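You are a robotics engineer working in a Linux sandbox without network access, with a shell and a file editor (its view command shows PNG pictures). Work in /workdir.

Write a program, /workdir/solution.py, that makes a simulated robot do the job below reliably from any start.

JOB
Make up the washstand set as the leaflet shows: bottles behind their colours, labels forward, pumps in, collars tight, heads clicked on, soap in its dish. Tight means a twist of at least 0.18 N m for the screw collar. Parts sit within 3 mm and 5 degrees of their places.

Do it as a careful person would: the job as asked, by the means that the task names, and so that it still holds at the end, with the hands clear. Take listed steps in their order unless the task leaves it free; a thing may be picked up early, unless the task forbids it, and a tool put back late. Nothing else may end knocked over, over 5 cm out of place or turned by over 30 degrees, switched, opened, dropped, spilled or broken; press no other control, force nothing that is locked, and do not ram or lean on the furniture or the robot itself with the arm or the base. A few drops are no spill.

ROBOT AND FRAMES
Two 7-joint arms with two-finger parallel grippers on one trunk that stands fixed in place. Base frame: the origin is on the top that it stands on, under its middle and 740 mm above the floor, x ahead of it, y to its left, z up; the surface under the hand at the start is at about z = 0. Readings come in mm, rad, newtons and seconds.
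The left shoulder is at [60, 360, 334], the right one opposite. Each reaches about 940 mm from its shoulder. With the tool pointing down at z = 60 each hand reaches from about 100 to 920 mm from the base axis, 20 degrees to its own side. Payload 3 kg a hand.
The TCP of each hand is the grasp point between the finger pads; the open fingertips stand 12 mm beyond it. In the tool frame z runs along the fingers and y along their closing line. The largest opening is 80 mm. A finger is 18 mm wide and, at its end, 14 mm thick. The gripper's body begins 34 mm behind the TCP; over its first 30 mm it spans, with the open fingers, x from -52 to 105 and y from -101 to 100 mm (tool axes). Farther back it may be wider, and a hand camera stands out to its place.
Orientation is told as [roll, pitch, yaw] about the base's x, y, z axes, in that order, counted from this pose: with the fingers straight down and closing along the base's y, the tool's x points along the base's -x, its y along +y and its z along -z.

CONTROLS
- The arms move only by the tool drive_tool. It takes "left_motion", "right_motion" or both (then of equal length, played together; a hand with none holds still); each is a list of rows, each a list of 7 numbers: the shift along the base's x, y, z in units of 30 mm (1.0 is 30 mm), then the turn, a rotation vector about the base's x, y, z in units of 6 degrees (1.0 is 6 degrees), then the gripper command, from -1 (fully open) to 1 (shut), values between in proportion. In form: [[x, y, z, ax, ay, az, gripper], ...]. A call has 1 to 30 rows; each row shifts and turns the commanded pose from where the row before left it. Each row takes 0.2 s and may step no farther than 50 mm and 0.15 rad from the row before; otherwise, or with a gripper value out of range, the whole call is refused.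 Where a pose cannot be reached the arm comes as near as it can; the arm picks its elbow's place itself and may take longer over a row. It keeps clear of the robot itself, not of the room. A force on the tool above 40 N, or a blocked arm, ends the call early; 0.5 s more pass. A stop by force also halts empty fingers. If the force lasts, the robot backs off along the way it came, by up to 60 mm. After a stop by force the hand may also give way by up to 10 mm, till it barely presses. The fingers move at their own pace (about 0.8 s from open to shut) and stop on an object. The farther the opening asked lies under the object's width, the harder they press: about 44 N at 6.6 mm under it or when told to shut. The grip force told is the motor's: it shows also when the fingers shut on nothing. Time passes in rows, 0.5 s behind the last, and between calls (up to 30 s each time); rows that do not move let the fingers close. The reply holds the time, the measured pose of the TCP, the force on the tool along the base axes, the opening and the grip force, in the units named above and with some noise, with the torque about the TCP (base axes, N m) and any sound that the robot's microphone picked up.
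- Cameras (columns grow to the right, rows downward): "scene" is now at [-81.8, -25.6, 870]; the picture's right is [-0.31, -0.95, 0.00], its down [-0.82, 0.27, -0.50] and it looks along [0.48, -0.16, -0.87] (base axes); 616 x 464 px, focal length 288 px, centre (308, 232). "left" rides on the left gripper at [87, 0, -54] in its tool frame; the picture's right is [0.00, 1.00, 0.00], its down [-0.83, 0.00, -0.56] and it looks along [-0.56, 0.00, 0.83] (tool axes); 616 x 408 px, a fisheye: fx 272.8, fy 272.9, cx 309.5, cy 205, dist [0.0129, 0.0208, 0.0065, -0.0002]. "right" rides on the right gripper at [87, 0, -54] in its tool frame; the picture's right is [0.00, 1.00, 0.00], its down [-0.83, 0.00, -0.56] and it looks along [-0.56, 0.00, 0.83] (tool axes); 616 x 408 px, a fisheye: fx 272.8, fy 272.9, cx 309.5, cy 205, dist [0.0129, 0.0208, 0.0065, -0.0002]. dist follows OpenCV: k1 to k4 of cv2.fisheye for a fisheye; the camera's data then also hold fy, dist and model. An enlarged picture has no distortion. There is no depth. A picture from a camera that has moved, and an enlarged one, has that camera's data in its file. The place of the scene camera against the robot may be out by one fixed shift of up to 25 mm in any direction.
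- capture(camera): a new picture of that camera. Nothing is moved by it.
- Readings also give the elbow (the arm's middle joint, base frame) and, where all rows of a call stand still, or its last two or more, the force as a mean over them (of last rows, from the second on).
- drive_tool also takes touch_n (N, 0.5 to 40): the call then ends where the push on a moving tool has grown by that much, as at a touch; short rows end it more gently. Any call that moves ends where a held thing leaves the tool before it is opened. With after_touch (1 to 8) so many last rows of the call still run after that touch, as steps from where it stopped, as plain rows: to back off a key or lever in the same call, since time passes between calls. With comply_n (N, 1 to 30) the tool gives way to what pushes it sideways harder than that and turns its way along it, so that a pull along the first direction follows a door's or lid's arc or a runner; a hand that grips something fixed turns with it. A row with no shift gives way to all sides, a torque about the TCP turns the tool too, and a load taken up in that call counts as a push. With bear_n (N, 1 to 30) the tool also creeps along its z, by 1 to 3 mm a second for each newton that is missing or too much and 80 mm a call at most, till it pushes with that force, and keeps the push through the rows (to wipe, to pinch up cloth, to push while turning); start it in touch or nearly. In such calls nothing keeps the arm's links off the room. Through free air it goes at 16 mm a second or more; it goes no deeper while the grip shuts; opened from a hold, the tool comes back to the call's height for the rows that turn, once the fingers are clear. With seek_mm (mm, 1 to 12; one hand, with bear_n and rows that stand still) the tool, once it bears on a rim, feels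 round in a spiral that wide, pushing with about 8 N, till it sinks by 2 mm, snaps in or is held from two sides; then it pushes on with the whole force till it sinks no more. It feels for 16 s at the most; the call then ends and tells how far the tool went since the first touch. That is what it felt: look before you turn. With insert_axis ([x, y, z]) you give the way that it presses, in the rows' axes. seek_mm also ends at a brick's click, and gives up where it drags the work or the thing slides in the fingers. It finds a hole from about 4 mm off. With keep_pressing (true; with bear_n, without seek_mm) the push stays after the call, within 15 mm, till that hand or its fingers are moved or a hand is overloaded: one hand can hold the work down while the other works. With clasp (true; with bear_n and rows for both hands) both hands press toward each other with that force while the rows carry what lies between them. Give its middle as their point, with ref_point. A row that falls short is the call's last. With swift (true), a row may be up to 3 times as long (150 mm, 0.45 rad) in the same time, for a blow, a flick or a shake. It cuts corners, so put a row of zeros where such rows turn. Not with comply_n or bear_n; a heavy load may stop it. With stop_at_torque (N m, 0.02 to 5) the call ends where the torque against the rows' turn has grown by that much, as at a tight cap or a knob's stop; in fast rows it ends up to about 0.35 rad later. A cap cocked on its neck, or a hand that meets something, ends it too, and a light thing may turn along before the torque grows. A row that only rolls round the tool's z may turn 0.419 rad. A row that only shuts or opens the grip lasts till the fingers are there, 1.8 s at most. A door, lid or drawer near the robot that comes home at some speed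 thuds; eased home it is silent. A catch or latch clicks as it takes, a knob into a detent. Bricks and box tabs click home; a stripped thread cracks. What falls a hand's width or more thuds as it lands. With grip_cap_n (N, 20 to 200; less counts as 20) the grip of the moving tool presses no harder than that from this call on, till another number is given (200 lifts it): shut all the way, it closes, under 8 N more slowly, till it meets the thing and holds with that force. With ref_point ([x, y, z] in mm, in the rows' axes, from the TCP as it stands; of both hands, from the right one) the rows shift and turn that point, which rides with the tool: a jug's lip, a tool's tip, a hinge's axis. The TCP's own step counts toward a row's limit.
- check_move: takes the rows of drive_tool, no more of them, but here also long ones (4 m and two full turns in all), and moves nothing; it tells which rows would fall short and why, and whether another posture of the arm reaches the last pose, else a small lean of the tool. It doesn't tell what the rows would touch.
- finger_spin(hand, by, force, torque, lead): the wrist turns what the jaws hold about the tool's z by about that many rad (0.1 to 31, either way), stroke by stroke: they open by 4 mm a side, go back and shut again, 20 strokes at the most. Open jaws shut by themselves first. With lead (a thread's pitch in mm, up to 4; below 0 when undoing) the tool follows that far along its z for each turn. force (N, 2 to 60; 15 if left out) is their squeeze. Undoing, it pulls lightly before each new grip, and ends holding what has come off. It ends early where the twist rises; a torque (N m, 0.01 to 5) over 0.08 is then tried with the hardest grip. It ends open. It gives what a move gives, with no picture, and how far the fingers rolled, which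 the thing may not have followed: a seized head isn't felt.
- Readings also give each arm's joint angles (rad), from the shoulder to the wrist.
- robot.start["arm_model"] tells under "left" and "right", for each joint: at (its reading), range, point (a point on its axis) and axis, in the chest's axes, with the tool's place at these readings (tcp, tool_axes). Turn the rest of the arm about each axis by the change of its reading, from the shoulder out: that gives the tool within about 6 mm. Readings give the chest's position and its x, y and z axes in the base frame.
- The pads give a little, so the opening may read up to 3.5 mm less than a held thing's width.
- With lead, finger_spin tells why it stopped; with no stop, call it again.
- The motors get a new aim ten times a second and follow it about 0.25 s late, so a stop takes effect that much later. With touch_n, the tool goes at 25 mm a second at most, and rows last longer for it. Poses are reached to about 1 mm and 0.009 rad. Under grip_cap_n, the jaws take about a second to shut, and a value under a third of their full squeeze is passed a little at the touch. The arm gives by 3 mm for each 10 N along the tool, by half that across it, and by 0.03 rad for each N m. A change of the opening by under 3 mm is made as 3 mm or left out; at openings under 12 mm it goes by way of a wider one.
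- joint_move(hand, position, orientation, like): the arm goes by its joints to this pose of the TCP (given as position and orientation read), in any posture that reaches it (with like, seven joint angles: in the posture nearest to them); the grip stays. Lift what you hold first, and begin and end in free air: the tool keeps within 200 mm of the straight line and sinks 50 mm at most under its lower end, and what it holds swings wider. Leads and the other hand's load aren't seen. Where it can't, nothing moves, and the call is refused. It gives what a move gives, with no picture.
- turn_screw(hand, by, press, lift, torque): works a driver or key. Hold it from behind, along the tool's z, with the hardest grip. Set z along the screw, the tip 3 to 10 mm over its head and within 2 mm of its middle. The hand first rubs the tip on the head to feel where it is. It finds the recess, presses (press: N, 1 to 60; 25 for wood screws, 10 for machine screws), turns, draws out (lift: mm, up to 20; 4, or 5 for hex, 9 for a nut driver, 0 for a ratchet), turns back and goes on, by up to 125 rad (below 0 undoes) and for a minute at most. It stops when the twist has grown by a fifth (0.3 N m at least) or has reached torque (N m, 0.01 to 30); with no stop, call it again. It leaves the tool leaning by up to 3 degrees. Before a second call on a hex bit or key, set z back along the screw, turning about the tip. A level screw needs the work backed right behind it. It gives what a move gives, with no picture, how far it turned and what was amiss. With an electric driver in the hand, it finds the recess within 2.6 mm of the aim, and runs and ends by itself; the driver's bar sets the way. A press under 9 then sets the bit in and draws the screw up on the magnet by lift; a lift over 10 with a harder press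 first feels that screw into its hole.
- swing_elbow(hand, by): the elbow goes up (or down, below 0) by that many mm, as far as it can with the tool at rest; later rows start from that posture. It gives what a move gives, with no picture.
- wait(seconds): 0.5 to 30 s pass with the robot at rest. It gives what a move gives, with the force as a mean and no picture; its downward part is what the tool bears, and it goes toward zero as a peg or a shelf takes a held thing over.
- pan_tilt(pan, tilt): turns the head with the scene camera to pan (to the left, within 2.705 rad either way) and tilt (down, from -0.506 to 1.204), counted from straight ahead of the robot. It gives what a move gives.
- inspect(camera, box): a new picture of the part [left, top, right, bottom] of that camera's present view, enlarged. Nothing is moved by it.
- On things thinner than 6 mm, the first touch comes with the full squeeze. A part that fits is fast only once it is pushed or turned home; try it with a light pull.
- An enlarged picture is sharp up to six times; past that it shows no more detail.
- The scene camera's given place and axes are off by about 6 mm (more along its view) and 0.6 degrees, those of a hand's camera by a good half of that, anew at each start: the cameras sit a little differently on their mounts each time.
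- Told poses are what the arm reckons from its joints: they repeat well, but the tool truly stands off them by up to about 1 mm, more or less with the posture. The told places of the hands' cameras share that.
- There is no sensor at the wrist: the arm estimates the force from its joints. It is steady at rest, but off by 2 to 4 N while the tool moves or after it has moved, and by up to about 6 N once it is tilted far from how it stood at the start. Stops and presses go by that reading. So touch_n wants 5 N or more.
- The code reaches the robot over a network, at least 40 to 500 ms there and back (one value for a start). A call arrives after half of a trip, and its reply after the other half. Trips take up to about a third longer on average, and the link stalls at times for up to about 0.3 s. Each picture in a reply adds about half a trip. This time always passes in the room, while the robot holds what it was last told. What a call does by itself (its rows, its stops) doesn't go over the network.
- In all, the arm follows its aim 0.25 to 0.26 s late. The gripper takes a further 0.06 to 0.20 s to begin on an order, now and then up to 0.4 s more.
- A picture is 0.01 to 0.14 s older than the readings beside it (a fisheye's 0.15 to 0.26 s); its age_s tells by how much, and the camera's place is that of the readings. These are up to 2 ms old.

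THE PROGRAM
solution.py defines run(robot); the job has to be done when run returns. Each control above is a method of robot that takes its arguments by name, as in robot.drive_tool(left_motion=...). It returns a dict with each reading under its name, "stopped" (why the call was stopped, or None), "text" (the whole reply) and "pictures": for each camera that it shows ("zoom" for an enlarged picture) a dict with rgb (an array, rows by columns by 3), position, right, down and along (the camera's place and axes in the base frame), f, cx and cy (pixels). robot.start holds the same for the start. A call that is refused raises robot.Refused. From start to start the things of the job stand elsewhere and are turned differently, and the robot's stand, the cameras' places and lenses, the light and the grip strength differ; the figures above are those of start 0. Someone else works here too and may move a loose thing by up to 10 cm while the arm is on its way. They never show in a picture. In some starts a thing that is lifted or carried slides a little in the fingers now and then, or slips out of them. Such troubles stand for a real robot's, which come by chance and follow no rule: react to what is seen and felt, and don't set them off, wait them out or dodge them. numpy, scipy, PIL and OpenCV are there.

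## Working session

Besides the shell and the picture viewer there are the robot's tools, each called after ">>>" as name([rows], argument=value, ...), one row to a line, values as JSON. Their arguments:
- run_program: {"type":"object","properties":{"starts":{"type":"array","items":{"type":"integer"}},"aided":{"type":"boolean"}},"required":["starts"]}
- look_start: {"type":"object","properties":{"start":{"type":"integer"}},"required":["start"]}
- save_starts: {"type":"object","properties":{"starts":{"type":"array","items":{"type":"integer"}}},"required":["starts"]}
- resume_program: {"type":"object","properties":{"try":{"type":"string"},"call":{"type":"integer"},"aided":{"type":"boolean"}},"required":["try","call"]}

Start 0 reads:
t: 0.0
left_position: [528.4, -29.7, 321.3]
left_orientation: [0.0, 0.0, 0.0]
left_force: [0.0, 0.0, 0.0]
left_torque: [0.0, 0.0, 0.0]
left_grip_width: 80.0
left_grip_force: 0.1
left_joint angles: [0.639, 0.194, 0.059, 1.847, -0.012, 1.103, 0.703]
left_elbow: [170.9, 272.1, 628.2]
right_position: [448.9, -494.9, 297.2]
right_orientation: [0.0, 0.001, 0.002]
right_force: [0.0, 0.0, 0.0]
right_torque: [0.0, 0.0, 0.0]
right_grip_width: 80.0
right_grip_force: 0.1
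right_joint angles: [-0.349, -0.37, 0.014, 2.555, 0.007, 0.958, -0.34]
right_elbow: [24.9, -346.1, 658.2]
chest position: [0.1, -0.1, 334.0]
chest axes: [[1.0, 0.0004, 0.0], [-0.0004, 1.0, 0.0], [0.0, 0.0, 1.0]]
head pan, tilt: [-0.316, 1.045]
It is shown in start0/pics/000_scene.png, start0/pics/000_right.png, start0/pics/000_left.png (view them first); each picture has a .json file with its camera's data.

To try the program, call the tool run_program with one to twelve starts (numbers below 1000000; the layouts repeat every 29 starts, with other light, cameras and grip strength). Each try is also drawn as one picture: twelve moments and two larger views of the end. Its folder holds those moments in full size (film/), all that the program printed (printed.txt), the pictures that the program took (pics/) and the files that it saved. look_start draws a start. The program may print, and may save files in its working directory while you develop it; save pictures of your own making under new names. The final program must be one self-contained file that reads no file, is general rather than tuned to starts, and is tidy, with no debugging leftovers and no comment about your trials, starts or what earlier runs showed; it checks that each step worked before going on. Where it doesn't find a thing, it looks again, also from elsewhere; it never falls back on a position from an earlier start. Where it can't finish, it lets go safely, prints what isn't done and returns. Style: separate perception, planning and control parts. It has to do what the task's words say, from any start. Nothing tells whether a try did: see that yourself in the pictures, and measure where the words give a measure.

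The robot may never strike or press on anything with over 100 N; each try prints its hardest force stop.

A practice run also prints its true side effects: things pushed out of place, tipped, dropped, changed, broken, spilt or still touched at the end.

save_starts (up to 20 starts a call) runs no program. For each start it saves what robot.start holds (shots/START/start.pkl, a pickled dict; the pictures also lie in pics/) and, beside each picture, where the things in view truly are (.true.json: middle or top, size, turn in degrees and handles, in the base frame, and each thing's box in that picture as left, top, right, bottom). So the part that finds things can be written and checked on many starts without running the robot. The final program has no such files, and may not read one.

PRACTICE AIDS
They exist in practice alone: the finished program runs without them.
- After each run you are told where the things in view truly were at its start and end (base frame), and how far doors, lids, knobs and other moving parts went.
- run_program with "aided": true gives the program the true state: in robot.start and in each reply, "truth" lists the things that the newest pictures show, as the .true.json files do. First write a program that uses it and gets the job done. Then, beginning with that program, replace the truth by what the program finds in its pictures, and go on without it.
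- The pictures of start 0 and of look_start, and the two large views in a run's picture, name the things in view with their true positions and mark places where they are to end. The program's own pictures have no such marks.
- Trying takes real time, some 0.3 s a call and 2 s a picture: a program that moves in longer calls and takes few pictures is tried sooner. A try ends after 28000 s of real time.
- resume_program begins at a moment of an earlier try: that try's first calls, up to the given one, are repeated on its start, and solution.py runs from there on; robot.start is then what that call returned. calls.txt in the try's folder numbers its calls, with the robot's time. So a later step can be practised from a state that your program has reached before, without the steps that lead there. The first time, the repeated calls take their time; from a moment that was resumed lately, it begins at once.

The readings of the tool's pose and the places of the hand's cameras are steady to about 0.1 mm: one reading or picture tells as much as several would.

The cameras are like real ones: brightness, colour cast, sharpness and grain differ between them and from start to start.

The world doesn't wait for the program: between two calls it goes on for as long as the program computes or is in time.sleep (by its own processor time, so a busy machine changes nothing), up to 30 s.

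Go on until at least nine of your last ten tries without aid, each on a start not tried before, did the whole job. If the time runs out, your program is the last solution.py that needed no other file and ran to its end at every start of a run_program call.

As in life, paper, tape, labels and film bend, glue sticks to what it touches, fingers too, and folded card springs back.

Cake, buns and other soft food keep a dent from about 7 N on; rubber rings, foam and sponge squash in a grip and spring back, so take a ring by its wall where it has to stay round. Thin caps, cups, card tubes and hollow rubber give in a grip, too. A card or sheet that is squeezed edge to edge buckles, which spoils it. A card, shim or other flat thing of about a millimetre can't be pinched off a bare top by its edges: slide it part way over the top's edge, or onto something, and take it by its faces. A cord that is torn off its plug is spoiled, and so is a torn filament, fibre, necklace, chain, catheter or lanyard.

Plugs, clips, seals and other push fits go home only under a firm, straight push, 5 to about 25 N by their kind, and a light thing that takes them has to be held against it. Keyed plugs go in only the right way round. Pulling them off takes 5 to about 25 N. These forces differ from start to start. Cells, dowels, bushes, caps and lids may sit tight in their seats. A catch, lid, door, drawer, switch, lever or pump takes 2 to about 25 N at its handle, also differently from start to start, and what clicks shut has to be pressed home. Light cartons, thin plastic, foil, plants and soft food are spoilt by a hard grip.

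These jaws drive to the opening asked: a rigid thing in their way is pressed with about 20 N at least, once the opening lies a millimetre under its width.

```bash
cd /workdir; ls -laR . | head -50; cat start0/pics/*.json; nproc; free -g; python3 -c "import cv2, scipy, numpy; print(cv2.__version__, scipy.__version__, numpy.__version__)"
```

```text
.:
total 16
drwxr-xr-x  4 agent agent 4096 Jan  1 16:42 .
drwxr-xr-x 22 root  root  4096 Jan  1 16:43 ..
drwxr-xr-x  2 agent agent 4096 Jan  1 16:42 pics
drwxr-xr-x  3 agent agent 4096 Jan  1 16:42 start0

./pics:
total 8
drwxr-xr-x 2 agent agent 4096 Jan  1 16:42 .
drwxr-xr-x 4 agent agent 4096 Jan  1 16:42 ..

./start0:
total 12
drwxr-xr-x 3 agent agent 4096 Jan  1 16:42 .
drwxr-xr-x 4 agent agent 4096 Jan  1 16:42 ..
drwxr-xr-x 2 agent agent 4096 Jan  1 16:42 pics

./start0/pics:
total 1276
drwxr-xr-x 2 agent agent   4096 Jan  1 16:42 .
drwxr-xr-x 3 agent agent   4096 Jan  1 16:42 ..
-rw-r--r-- 1 agent agent    266 Jan  1  1970 000_left.json
-rw-r--r-- 1 agent agent 387165 Jan  1  1970 000_left.png
-rw-r--r-- 1 agent agent    268 Jan  1  1970 000_right.json
-rw-r--r-- 1 agent agent 399339 Jan  1  1970 000_right.png
-rw-r--r-- 1 agent agent    193 Jan  1  1970 000_scene.json
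-rw-r--r-- 1 agent agent 493154 Jan  1  1970 000_scene.png
{"position": [442.1, -29.7, 374.8], "right": [-0.0012, 1.0, 0.0008], "down": [0.827, 0.0006, 0.5623], "along": [0.5623, 0.0013, -0.827], "f": 272.8, "cx": 309.5, "cy": 205.0, "fy": 272.9, "dist": [0.0129, 0.0208, 0.0065, -0.0002], "model": "fisheye", "age_s": 0.197}{"position": [362.7, -494.6, 351.6], "right": [-0.0019, 1.0, 0.0011], "down": [0.8276, 0.0009, 0.5613], "along": [0.5613, 0.002, -0.8276], "f": 272.8, "cx": 309.5, "cy": 205.0, "fy": 272.9, "dist": [0.0129, 0.0208, 0.0065, -0.0002], "model": "fisheye", "age_s": 0.221}{"position": [-81.8, -25.6, 870.0], "right": [-0.311, -0.9504, 0.0], "down": [-0.8222, 0.269, -0.5017], "along": [0.4768, -0.156, -0.8651], "f": 287.9, "cx": 308.0, "cy": 232.0, "age_s": 0.017}2
               total        used        free      shared  buff/cache   available
Mem:               3           0           3           0           0           3
Swap:              0           0           0
4.12.0 1.16.1 2.3.5
```

View /workdir/start0/pics/000_scene.png

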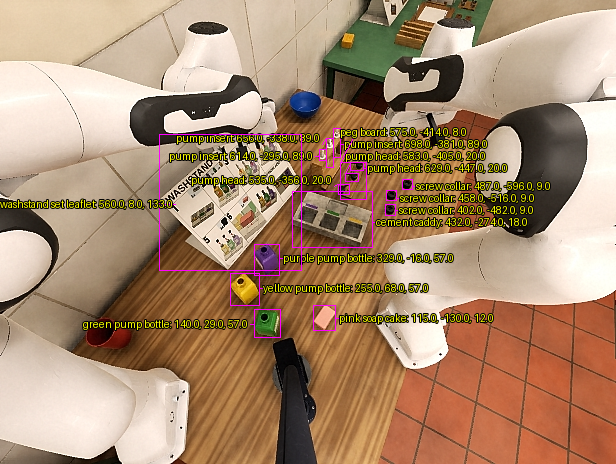

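View /workdir/start0/pics/000_left.png

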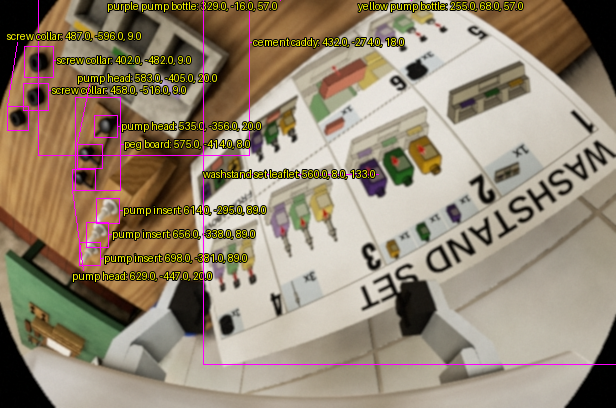

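View /workdir/start0/pics/000_right.png

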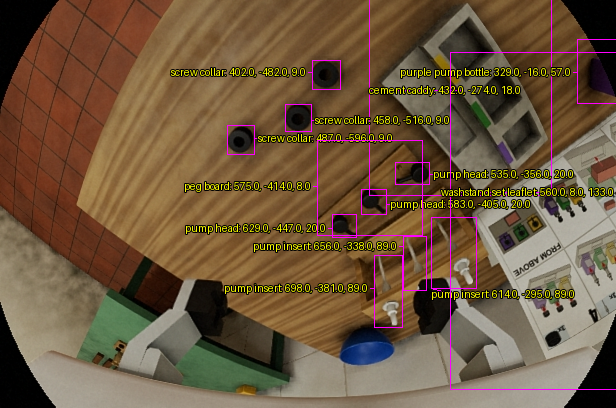

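>>> save_starts(starts=[0,1,2,3,4,5,6,7,8,9,10,11,12,13,14,15,16,17,18,19])

```text
shots/0: start.pkl, pics/000_scene.true.json, pics/000_right.true.json, pics/000_left.true.json
shots/1: start.pkl, pics/000_scene.true.json, pics/000_right.true.json, pics/000_left.true.json
shots/2: start.pkl, pics/000_scene.true.json, pics/000_right.true.json, pics/000_left.true.json
shots/3: start.pkl, pics/000_scene.true.json, pics/000_right.true.json, pics/000_left.true.json
shots/4: start.pkl, pics/000_scene.true.json, pics/000_right.true.json, pics/000_left.true.json
shots/5: start.pkl, pics/000_scene.true.json, pics/000_right.true.json, pics/000_left.true.json
shots/6: start.pkl, pics/000_scene.true.json, pics/000_right.true.json, pics/000_left.true.json
shots/7: start.pkl, pics/000_scene.true.json, pics/000_right.true.json, pics/000_left.true.json
shots/8: start.pkl, pics/000_scene.true.json, pics/000_right.true.json, pics/000_left.true.json
shots/9: start.pkl, pics/000_scene.true.json, pics/000_right.true.json, pics/000_left.true.json
shots/10: start.pkl, pics/000_scene.true.json, pics/000_right.true.json, pics/000_left.true.json
shots/11: start.pkl, pics/000_scene.true.json, pics/000_right.true.json, pics/000_left.true.json
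shots/12: start.pkl, pics/000_scene.true.json, pics/000_right.true.json, pics/000_left.true.json
shots/13: start.pkl, pics/000_scene.true.json, pics/000_right.true.json, pics/000_left.true.json
shots/14: start.pkl, pics/000_scene.true.json, pics/000_right.true.json, pics/000_left.true.json
shots/15: start.pkl, pics/000_scene.true.json, pics/000_right.true.json, pics/000_left.true.json
shots/16: start.pkl, pics/000_scene.true.json, pics/000_right.true.json, pics/000_left.true.json
shots/17: start.pkl, pics/000_scene.true.json, pics/000_right.true.json, pics/000_left.true.json
shots/18: start.pkl, pics/000_scene.true.json, pics/000_right.true.json, pics/000_left.true.json
shots/19: start.pkl, pics/000_scene.true.json, pics/000_right.true.json, pics/000_left.true.json
```

>>> look_start(start=1)

```text
t: 0.0
left_position: [553.7, -57.2, 334.7]
left_orientation: [0.0, 0.0, 0.0]
left_force: [0.0, 0.0, 0.0]
left_torque: [0.0, 0.0, 0.0]
left_grip_width: 80.1
left_grip_force: 0.1
left_joint angles: [0.635, 0.3, 0.075, 1.662, -0.024, 1.18, 0.717]
left_elbow: [194.9, 253.2, 612.1]
right_position: [408.7, -532.7, 277.5]
right_orientation: [0.0, 0.002, 0.002]
right_force: [0.0, 0.0, 0.0]
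right_torque: [0.0, 0.0, 0.0]
right_grip_width: 80.1
right_grip_force: 0.1
right_joint angles: [-0.459, -0.415, -0.002, 2.651, -0.002, 0.908, -0.461]
right_elbow: [14.0, -337.0, 656.2]
chest position: [-0.1, -0.1, 334.1]
chest axes: [[1.0, 0.0004, 0.0], [-0.0004, 1.0, 0.0], [0.0, 0.0, 1.0]]
head pan, tilt: [-0.417, 1.031]
pictures: runs/002_start1/pics/000_scene.png, runs/002_start1/pics/000_right.png, runs/002_start1/pics/000_left.png
```

```bash
cd /workdir; ls . shots/0 shots/0/pics runs runs/*; cat shots/0/pics/000_scene.true.json; python3 -c "
import pickle
d=pickle.load(open('shots/0/start.pkl','rb'))
for k,v in d.items():
    if k!='pictures': print(k, repr(v)[:2500])
for k,v in d['pictures'].items(): print(k, {a:(b if a!='rgb' else b.shape) for a,b in v.items()})
"
```

```text
.:
pics
runs
shots
start0

runs:
002_start1

runs/002_start1:
pics

shots/0:
pics
start.pkl

shots/0/pics:
000_left.json
000_left.png
000_left.true.json
000_right.json
000_right.png
000_right.true.json
000_scene.json
000_scene.png
000_scene.true.json
{"time_s": 0.0, "things": [{"name": "cement caddy", "centre": [432.0, -274.0, 18.0], "size": [244.0, 146.0, 36.0], "yaw": 50.0, "tilt": 0, "foot_top_z": [0.0, 36.0], "box": [292, 191, 372, 247]}, {"name": "yellow pump bottle", "centre": [255.0, 68.0, 57.0], "size": [52.0, 52.0, 113.0], "yaw": 28.0, "tilt": 0, "foot_top_z": [0.0, 113.0], "box": [230, 273, 259, 305]}, {"name": "pump insert", "centre": [614.0, -295.0, 89.0], "size": [24.0, 24.0, 139.0], "yaw": -46.0, "tilt": 0, "foot_top_z": [19.0, 158.0], "box": [319, 149, 326, 160]}, {"name": "green pump bottle", "centre": [140.0, 29.0, 57.0], "size": [52.0, 52.0, 113.0], "yaw": -28.0, "tilt": 0, "foot_top_z": [0.0, 113.0], "box": [254, 309, 280, 337]}, {"name": "pump insert", "centre": [656.0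, -338.0, 89.0], "size": [24.0, 24.0, 139.0], "yaw": -46.0, "tilt": 0, "foot_top_z": [19.0, 158.0], "box": [326, 138, 333, 167]}, {"name": "purple pump bottle", "centre": [329.0, -16.0, 57.0], "size": [52.0, 52.0, 113.0], "yaw": -161.0, "tilt": 0, "foot_top_z": [0.0, 113.0], "box": [254, 244, 279, 275]}, {"name": "pump insert", "centre": [698.0, -381.0, 89.0], "size": [24.0, 24.0, 139.0], "yaw": -46.0, "tilt": 0, "foot_top_z": [19.0, 158.0], "box": [333, 128, 340, 157]}, {"name": "pink soap cake", "centre": [115.0, -130.0, 12.0], "size": [62.0, 40.0, 24.0], "yaw": 127.0, "tilt": 0, "foot_top_z": [0.0, 24.0], "box": [313, 305, 335, 330]}, {"name": "screw collar", "centre": [402.0, -482.0, 9.0], "size": [32.0, 32.0, 18.0], "yaw": -61.0, "tilt": 0, "foot_top_z": [0.0, 18.0], "box": [385, 204, 395, 215]}, {"name": "pump head", "centre": [535.0, -356.0, 20.0], "size": [26.0, 49.0, 24.0], "yaw": 24.0, "tilt": 0, "foot_top_z": [8.0, 32.0], "box": [338, 184, 349, 194]}, {"name": "screw collar", "centre": [458.0, -516.0, 9.0], "size": [32.0, 32.0, 18.0], "yaw": -18.0, "tilt": 0, "foot_top_z": [0.0, 18.0], "box": [386, 190, 396, 200]}, {"name": "pump head", "centre": [583.0, -405.0, 20.0], "size": [26.0, 49.0, 24.0], "yaw": 138.0, "tilt": 0, "foot_top_z": [8.0, 32.0], "box": [345, 173, 358, 181]}, {"name": "screw collar", "centre": [487.0, -596.0, 9.0], "size": [32.0, 32.0, 18.0], "yaw": -19.0, "tilt": 0, "foot_top_z": [0.0, 18.0], "box": [402, 179, 412, 189]}, {"name": "pump head", "centre": [629.0, -447.0, 20.0], "size": [26.0, 49.0, 24.0], "yaw": 138.0, "tilt": 0, "foot_top_z": [8.0, 32.0], "box": [350, 162, 363, 170]}, {"name": "washstand set leaflet", "centre": [560.0, 8.0, 133.0], "size": [420.0, 193.0, 265.0], "yaw": -51.0, "tilt": 0, "foot_top_z": [0.0, 265.0], "box": [159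, 134, 301, 270]}, {"name": "peg board", "centre": [575.0, -414.0, 8.0], "size": [180.0, 44.0, 16.0], "yaw": -42.0, "tilt": 0, "foot_top_z": [0.0, 16.0], "box": [340, 162, 366, 199]}]}stopped None
text 't: 0.0\nleft_position: [528.4, -29.7, 321.3]\nleft_orientation: [0.0, 0.0, 0.0]\nleft_force: [0.0, 0.0, 0.0]\nleft_torque: [0.0, 0.0, 0.0]\nleft_grip_width: 80.0\nleft_grip_force: 0.1\nleft_joint angles: [0.639, 0.194, 0.059, 1.847, -0.012, 1.103, 0.703]\nleft_elbow: [170.9, 272.1, 628.2]\nright_position: [448.9, -494.9, 297.2]\nright_orientation: [0.0, 0.001, 0.002]\nright_force: [0.0, 0.0, 0.0]\nright_torque: [0.0, 0.0, 0.0]\nright_grip_width: 80.0\nright_grip_force: 0.1\nright_joint angles: [-0.349, -0.37, 0.014, 2.555, 0.007, 0.958, -0.34]\nright_elbow: [24.9, -346.1, 658.2]\nchest position: [0.1, -0.1, 334.0]\nchest axes: [[1.0, 0.0004, 0.0], [-0.0004, 1.0, 0.0], [0.0, 0.0, 1.0]]\nhead pan, tilt: [-0.316, 1.045]'
t 0.0
left_position [528.4, -29.7, 321.3]
left_orientation [0.0, 0.0, 0.0]
left_force [0.0, 0.0, 0.0]
left_torque [0.0, 0.0, 0.0]
left_grip_width 80.0
left_grip_force 0.1
left_joint angles [0.639, 0.194, 0.059, 1.847, -0.012, 1.103, 0.703]
left_elbow [170.9, 272.1, 628.2]
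right_position [448.9, -494.9, 297.2]
right_orientation [0.0, 0.001, 0.002]
right_force [0.0, 0.0, 0.0]
right_torque [0.0, 0.0, 0.0]
right_grip_width 80.0
right_grip_force 0.1
right_joint angles [-0.349, -0.37, 0.014, 2.555, 0.007, 0.958, -0.34]
right_elbow [24.9, -346.1, 658.2]
chest position [0.1, -0.1, 334.0]
chest axes [[1.0, 0.0004, 0.0], [-0.0004, 1.0, 0.0], [0.0, 0.0, 1.0]]
head pan, tilt [-0.316, 1.045]
arm_model {'left': {'at': [0.63827, 0.19391, 0.06004, 1.84586, -0.01274, 1.10305, 0.70267], 'range': [[-2.86234, 2.86234], [-1.72788, 1.72788], [-2.86234, 2.86234], [0.10472, 3.03687], [-2.86234, 2.86234], [-0.57596, 3.12414], [-3.64774, 2.07694]], 'point': [[60.0, 360.0, 0.0], [60.0, 360.0, 0.0], [108.9, 323.7, 310.1], [170.8, 271.6, 294.3], [461.3, 26.8, 194.4], [461.3, 26.8, 194.4], [528.3, -30.1, 87.4]], 'axis': [[0.0, 0.0, -1.0], [0.5959, 0.8031, 0.0], [-0.1547, 0.1148, -0.9813], [0.6421, 0.7665, -0.0116], [-0.6806, 0.5769, 0.4516], [0.6466, 0.7628, -0.0001], [0.0007, -0.0004, 1.0]], 'slides': [False, False, False, False, False, False, False], 'tcp': [528.3, -30.0, -12.6], 'tool_axes': [[-1.0, 0.0004, 0.0007], [0.0004, 1.0, 0.0004], [-0.0007, 0.0004, -1.0]]}, 'right': {'at': [-0.34924, -0.37001, 0.01414, 2.55499, 0.00628, 0.95836, -0.34034], 'range': [[-2.86234, 2.86234], [-1.72788, 1.72788], [-2.86234, 2.86234], [0.10472, 3.03687], [-2.86234, 2.86234], [-0.57596, 3.12414], [-3.64774, 2.07694]], 'point': [[60.0, -360.0, 0.0], [60.0, -360.0, 0.0], [-47.4, -320.9, 294.7], [25.3, -346.1, 324.5], [366.2, -466.0, 170.6], [366.2, -466.0, 170.6], [449.0, -495.3, 63.5]], 'axis': [[0.0, 0.0, 1.0], [0.3422, 0.9396, 0.0], [-0.3398, 0.1238, 0.9323], [0.3298, 0.944, -0.0051], [0.7706, -0.2723, -0.5763], [0.3332, 0.9429, 0.0], [-0.0016, 0.0005, -1.0]], 'slides': [False, False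, False, False, False, False, False], 'tcp': [448.8, -495.2, -36.5], 'tool_axes': [[-1.0, -0.0007, 0.0016], [-0.0007, 1.0, 0.0005], [-0.0016, 0.0005, -1.0]]}}
scene {'position': array([-81.8, -25.6, 870. ]), 'right': array([-0.311 , -0.9504,  0.    ]), 'down': array([-0.8222,  0.269 , -0.5017]), 'along': array([ 0.4768, -0.156 , -0.8651]), 'f': 287.9, 'cx': 308.0, 'cy': 232.0, 'age_s': 0.017, 'rgb': (464, 616, 3)}
right {'position': array([ 362.7, -494.6,  351.6]), 'right': array([-0.0019,  1.    ,  0.0011]), 'down': array([0.8276, 0.0009, 0.5613]), 'along': array([ 0.5613,  0.002 , -0.8276]), 'f': 272.8, 'cx': 309.5, 'cy': 205.0, 'fy': 272.9, 'dist': array([ 0.0129,  0.0208,  0.0065, -0.0002]), 'model': 'fisheye', 'age_s': 0.221, 'rgb': (408, 616, 3)}
left {'position': array([442.1, -29.7, 374.8]), 'right': array([-1.2e-03,  1.0e+00,  8.0e-04]), 'down': array([8.270e-01, 6.000e-04, 5.623e-01]), 'along': array([ 0.5623,  0.0013, -0.827 ]), 'f': 272.8, 'cx': 309.5, 'cy': 205.0, 'fy': 272.9, 'dist': array([ 0.0129,  0.0208,  0.0065, -0.0002]), 'model': 'fisheye', 'age_s': 0.197, 'rgb': (408, 616, 3)}
```

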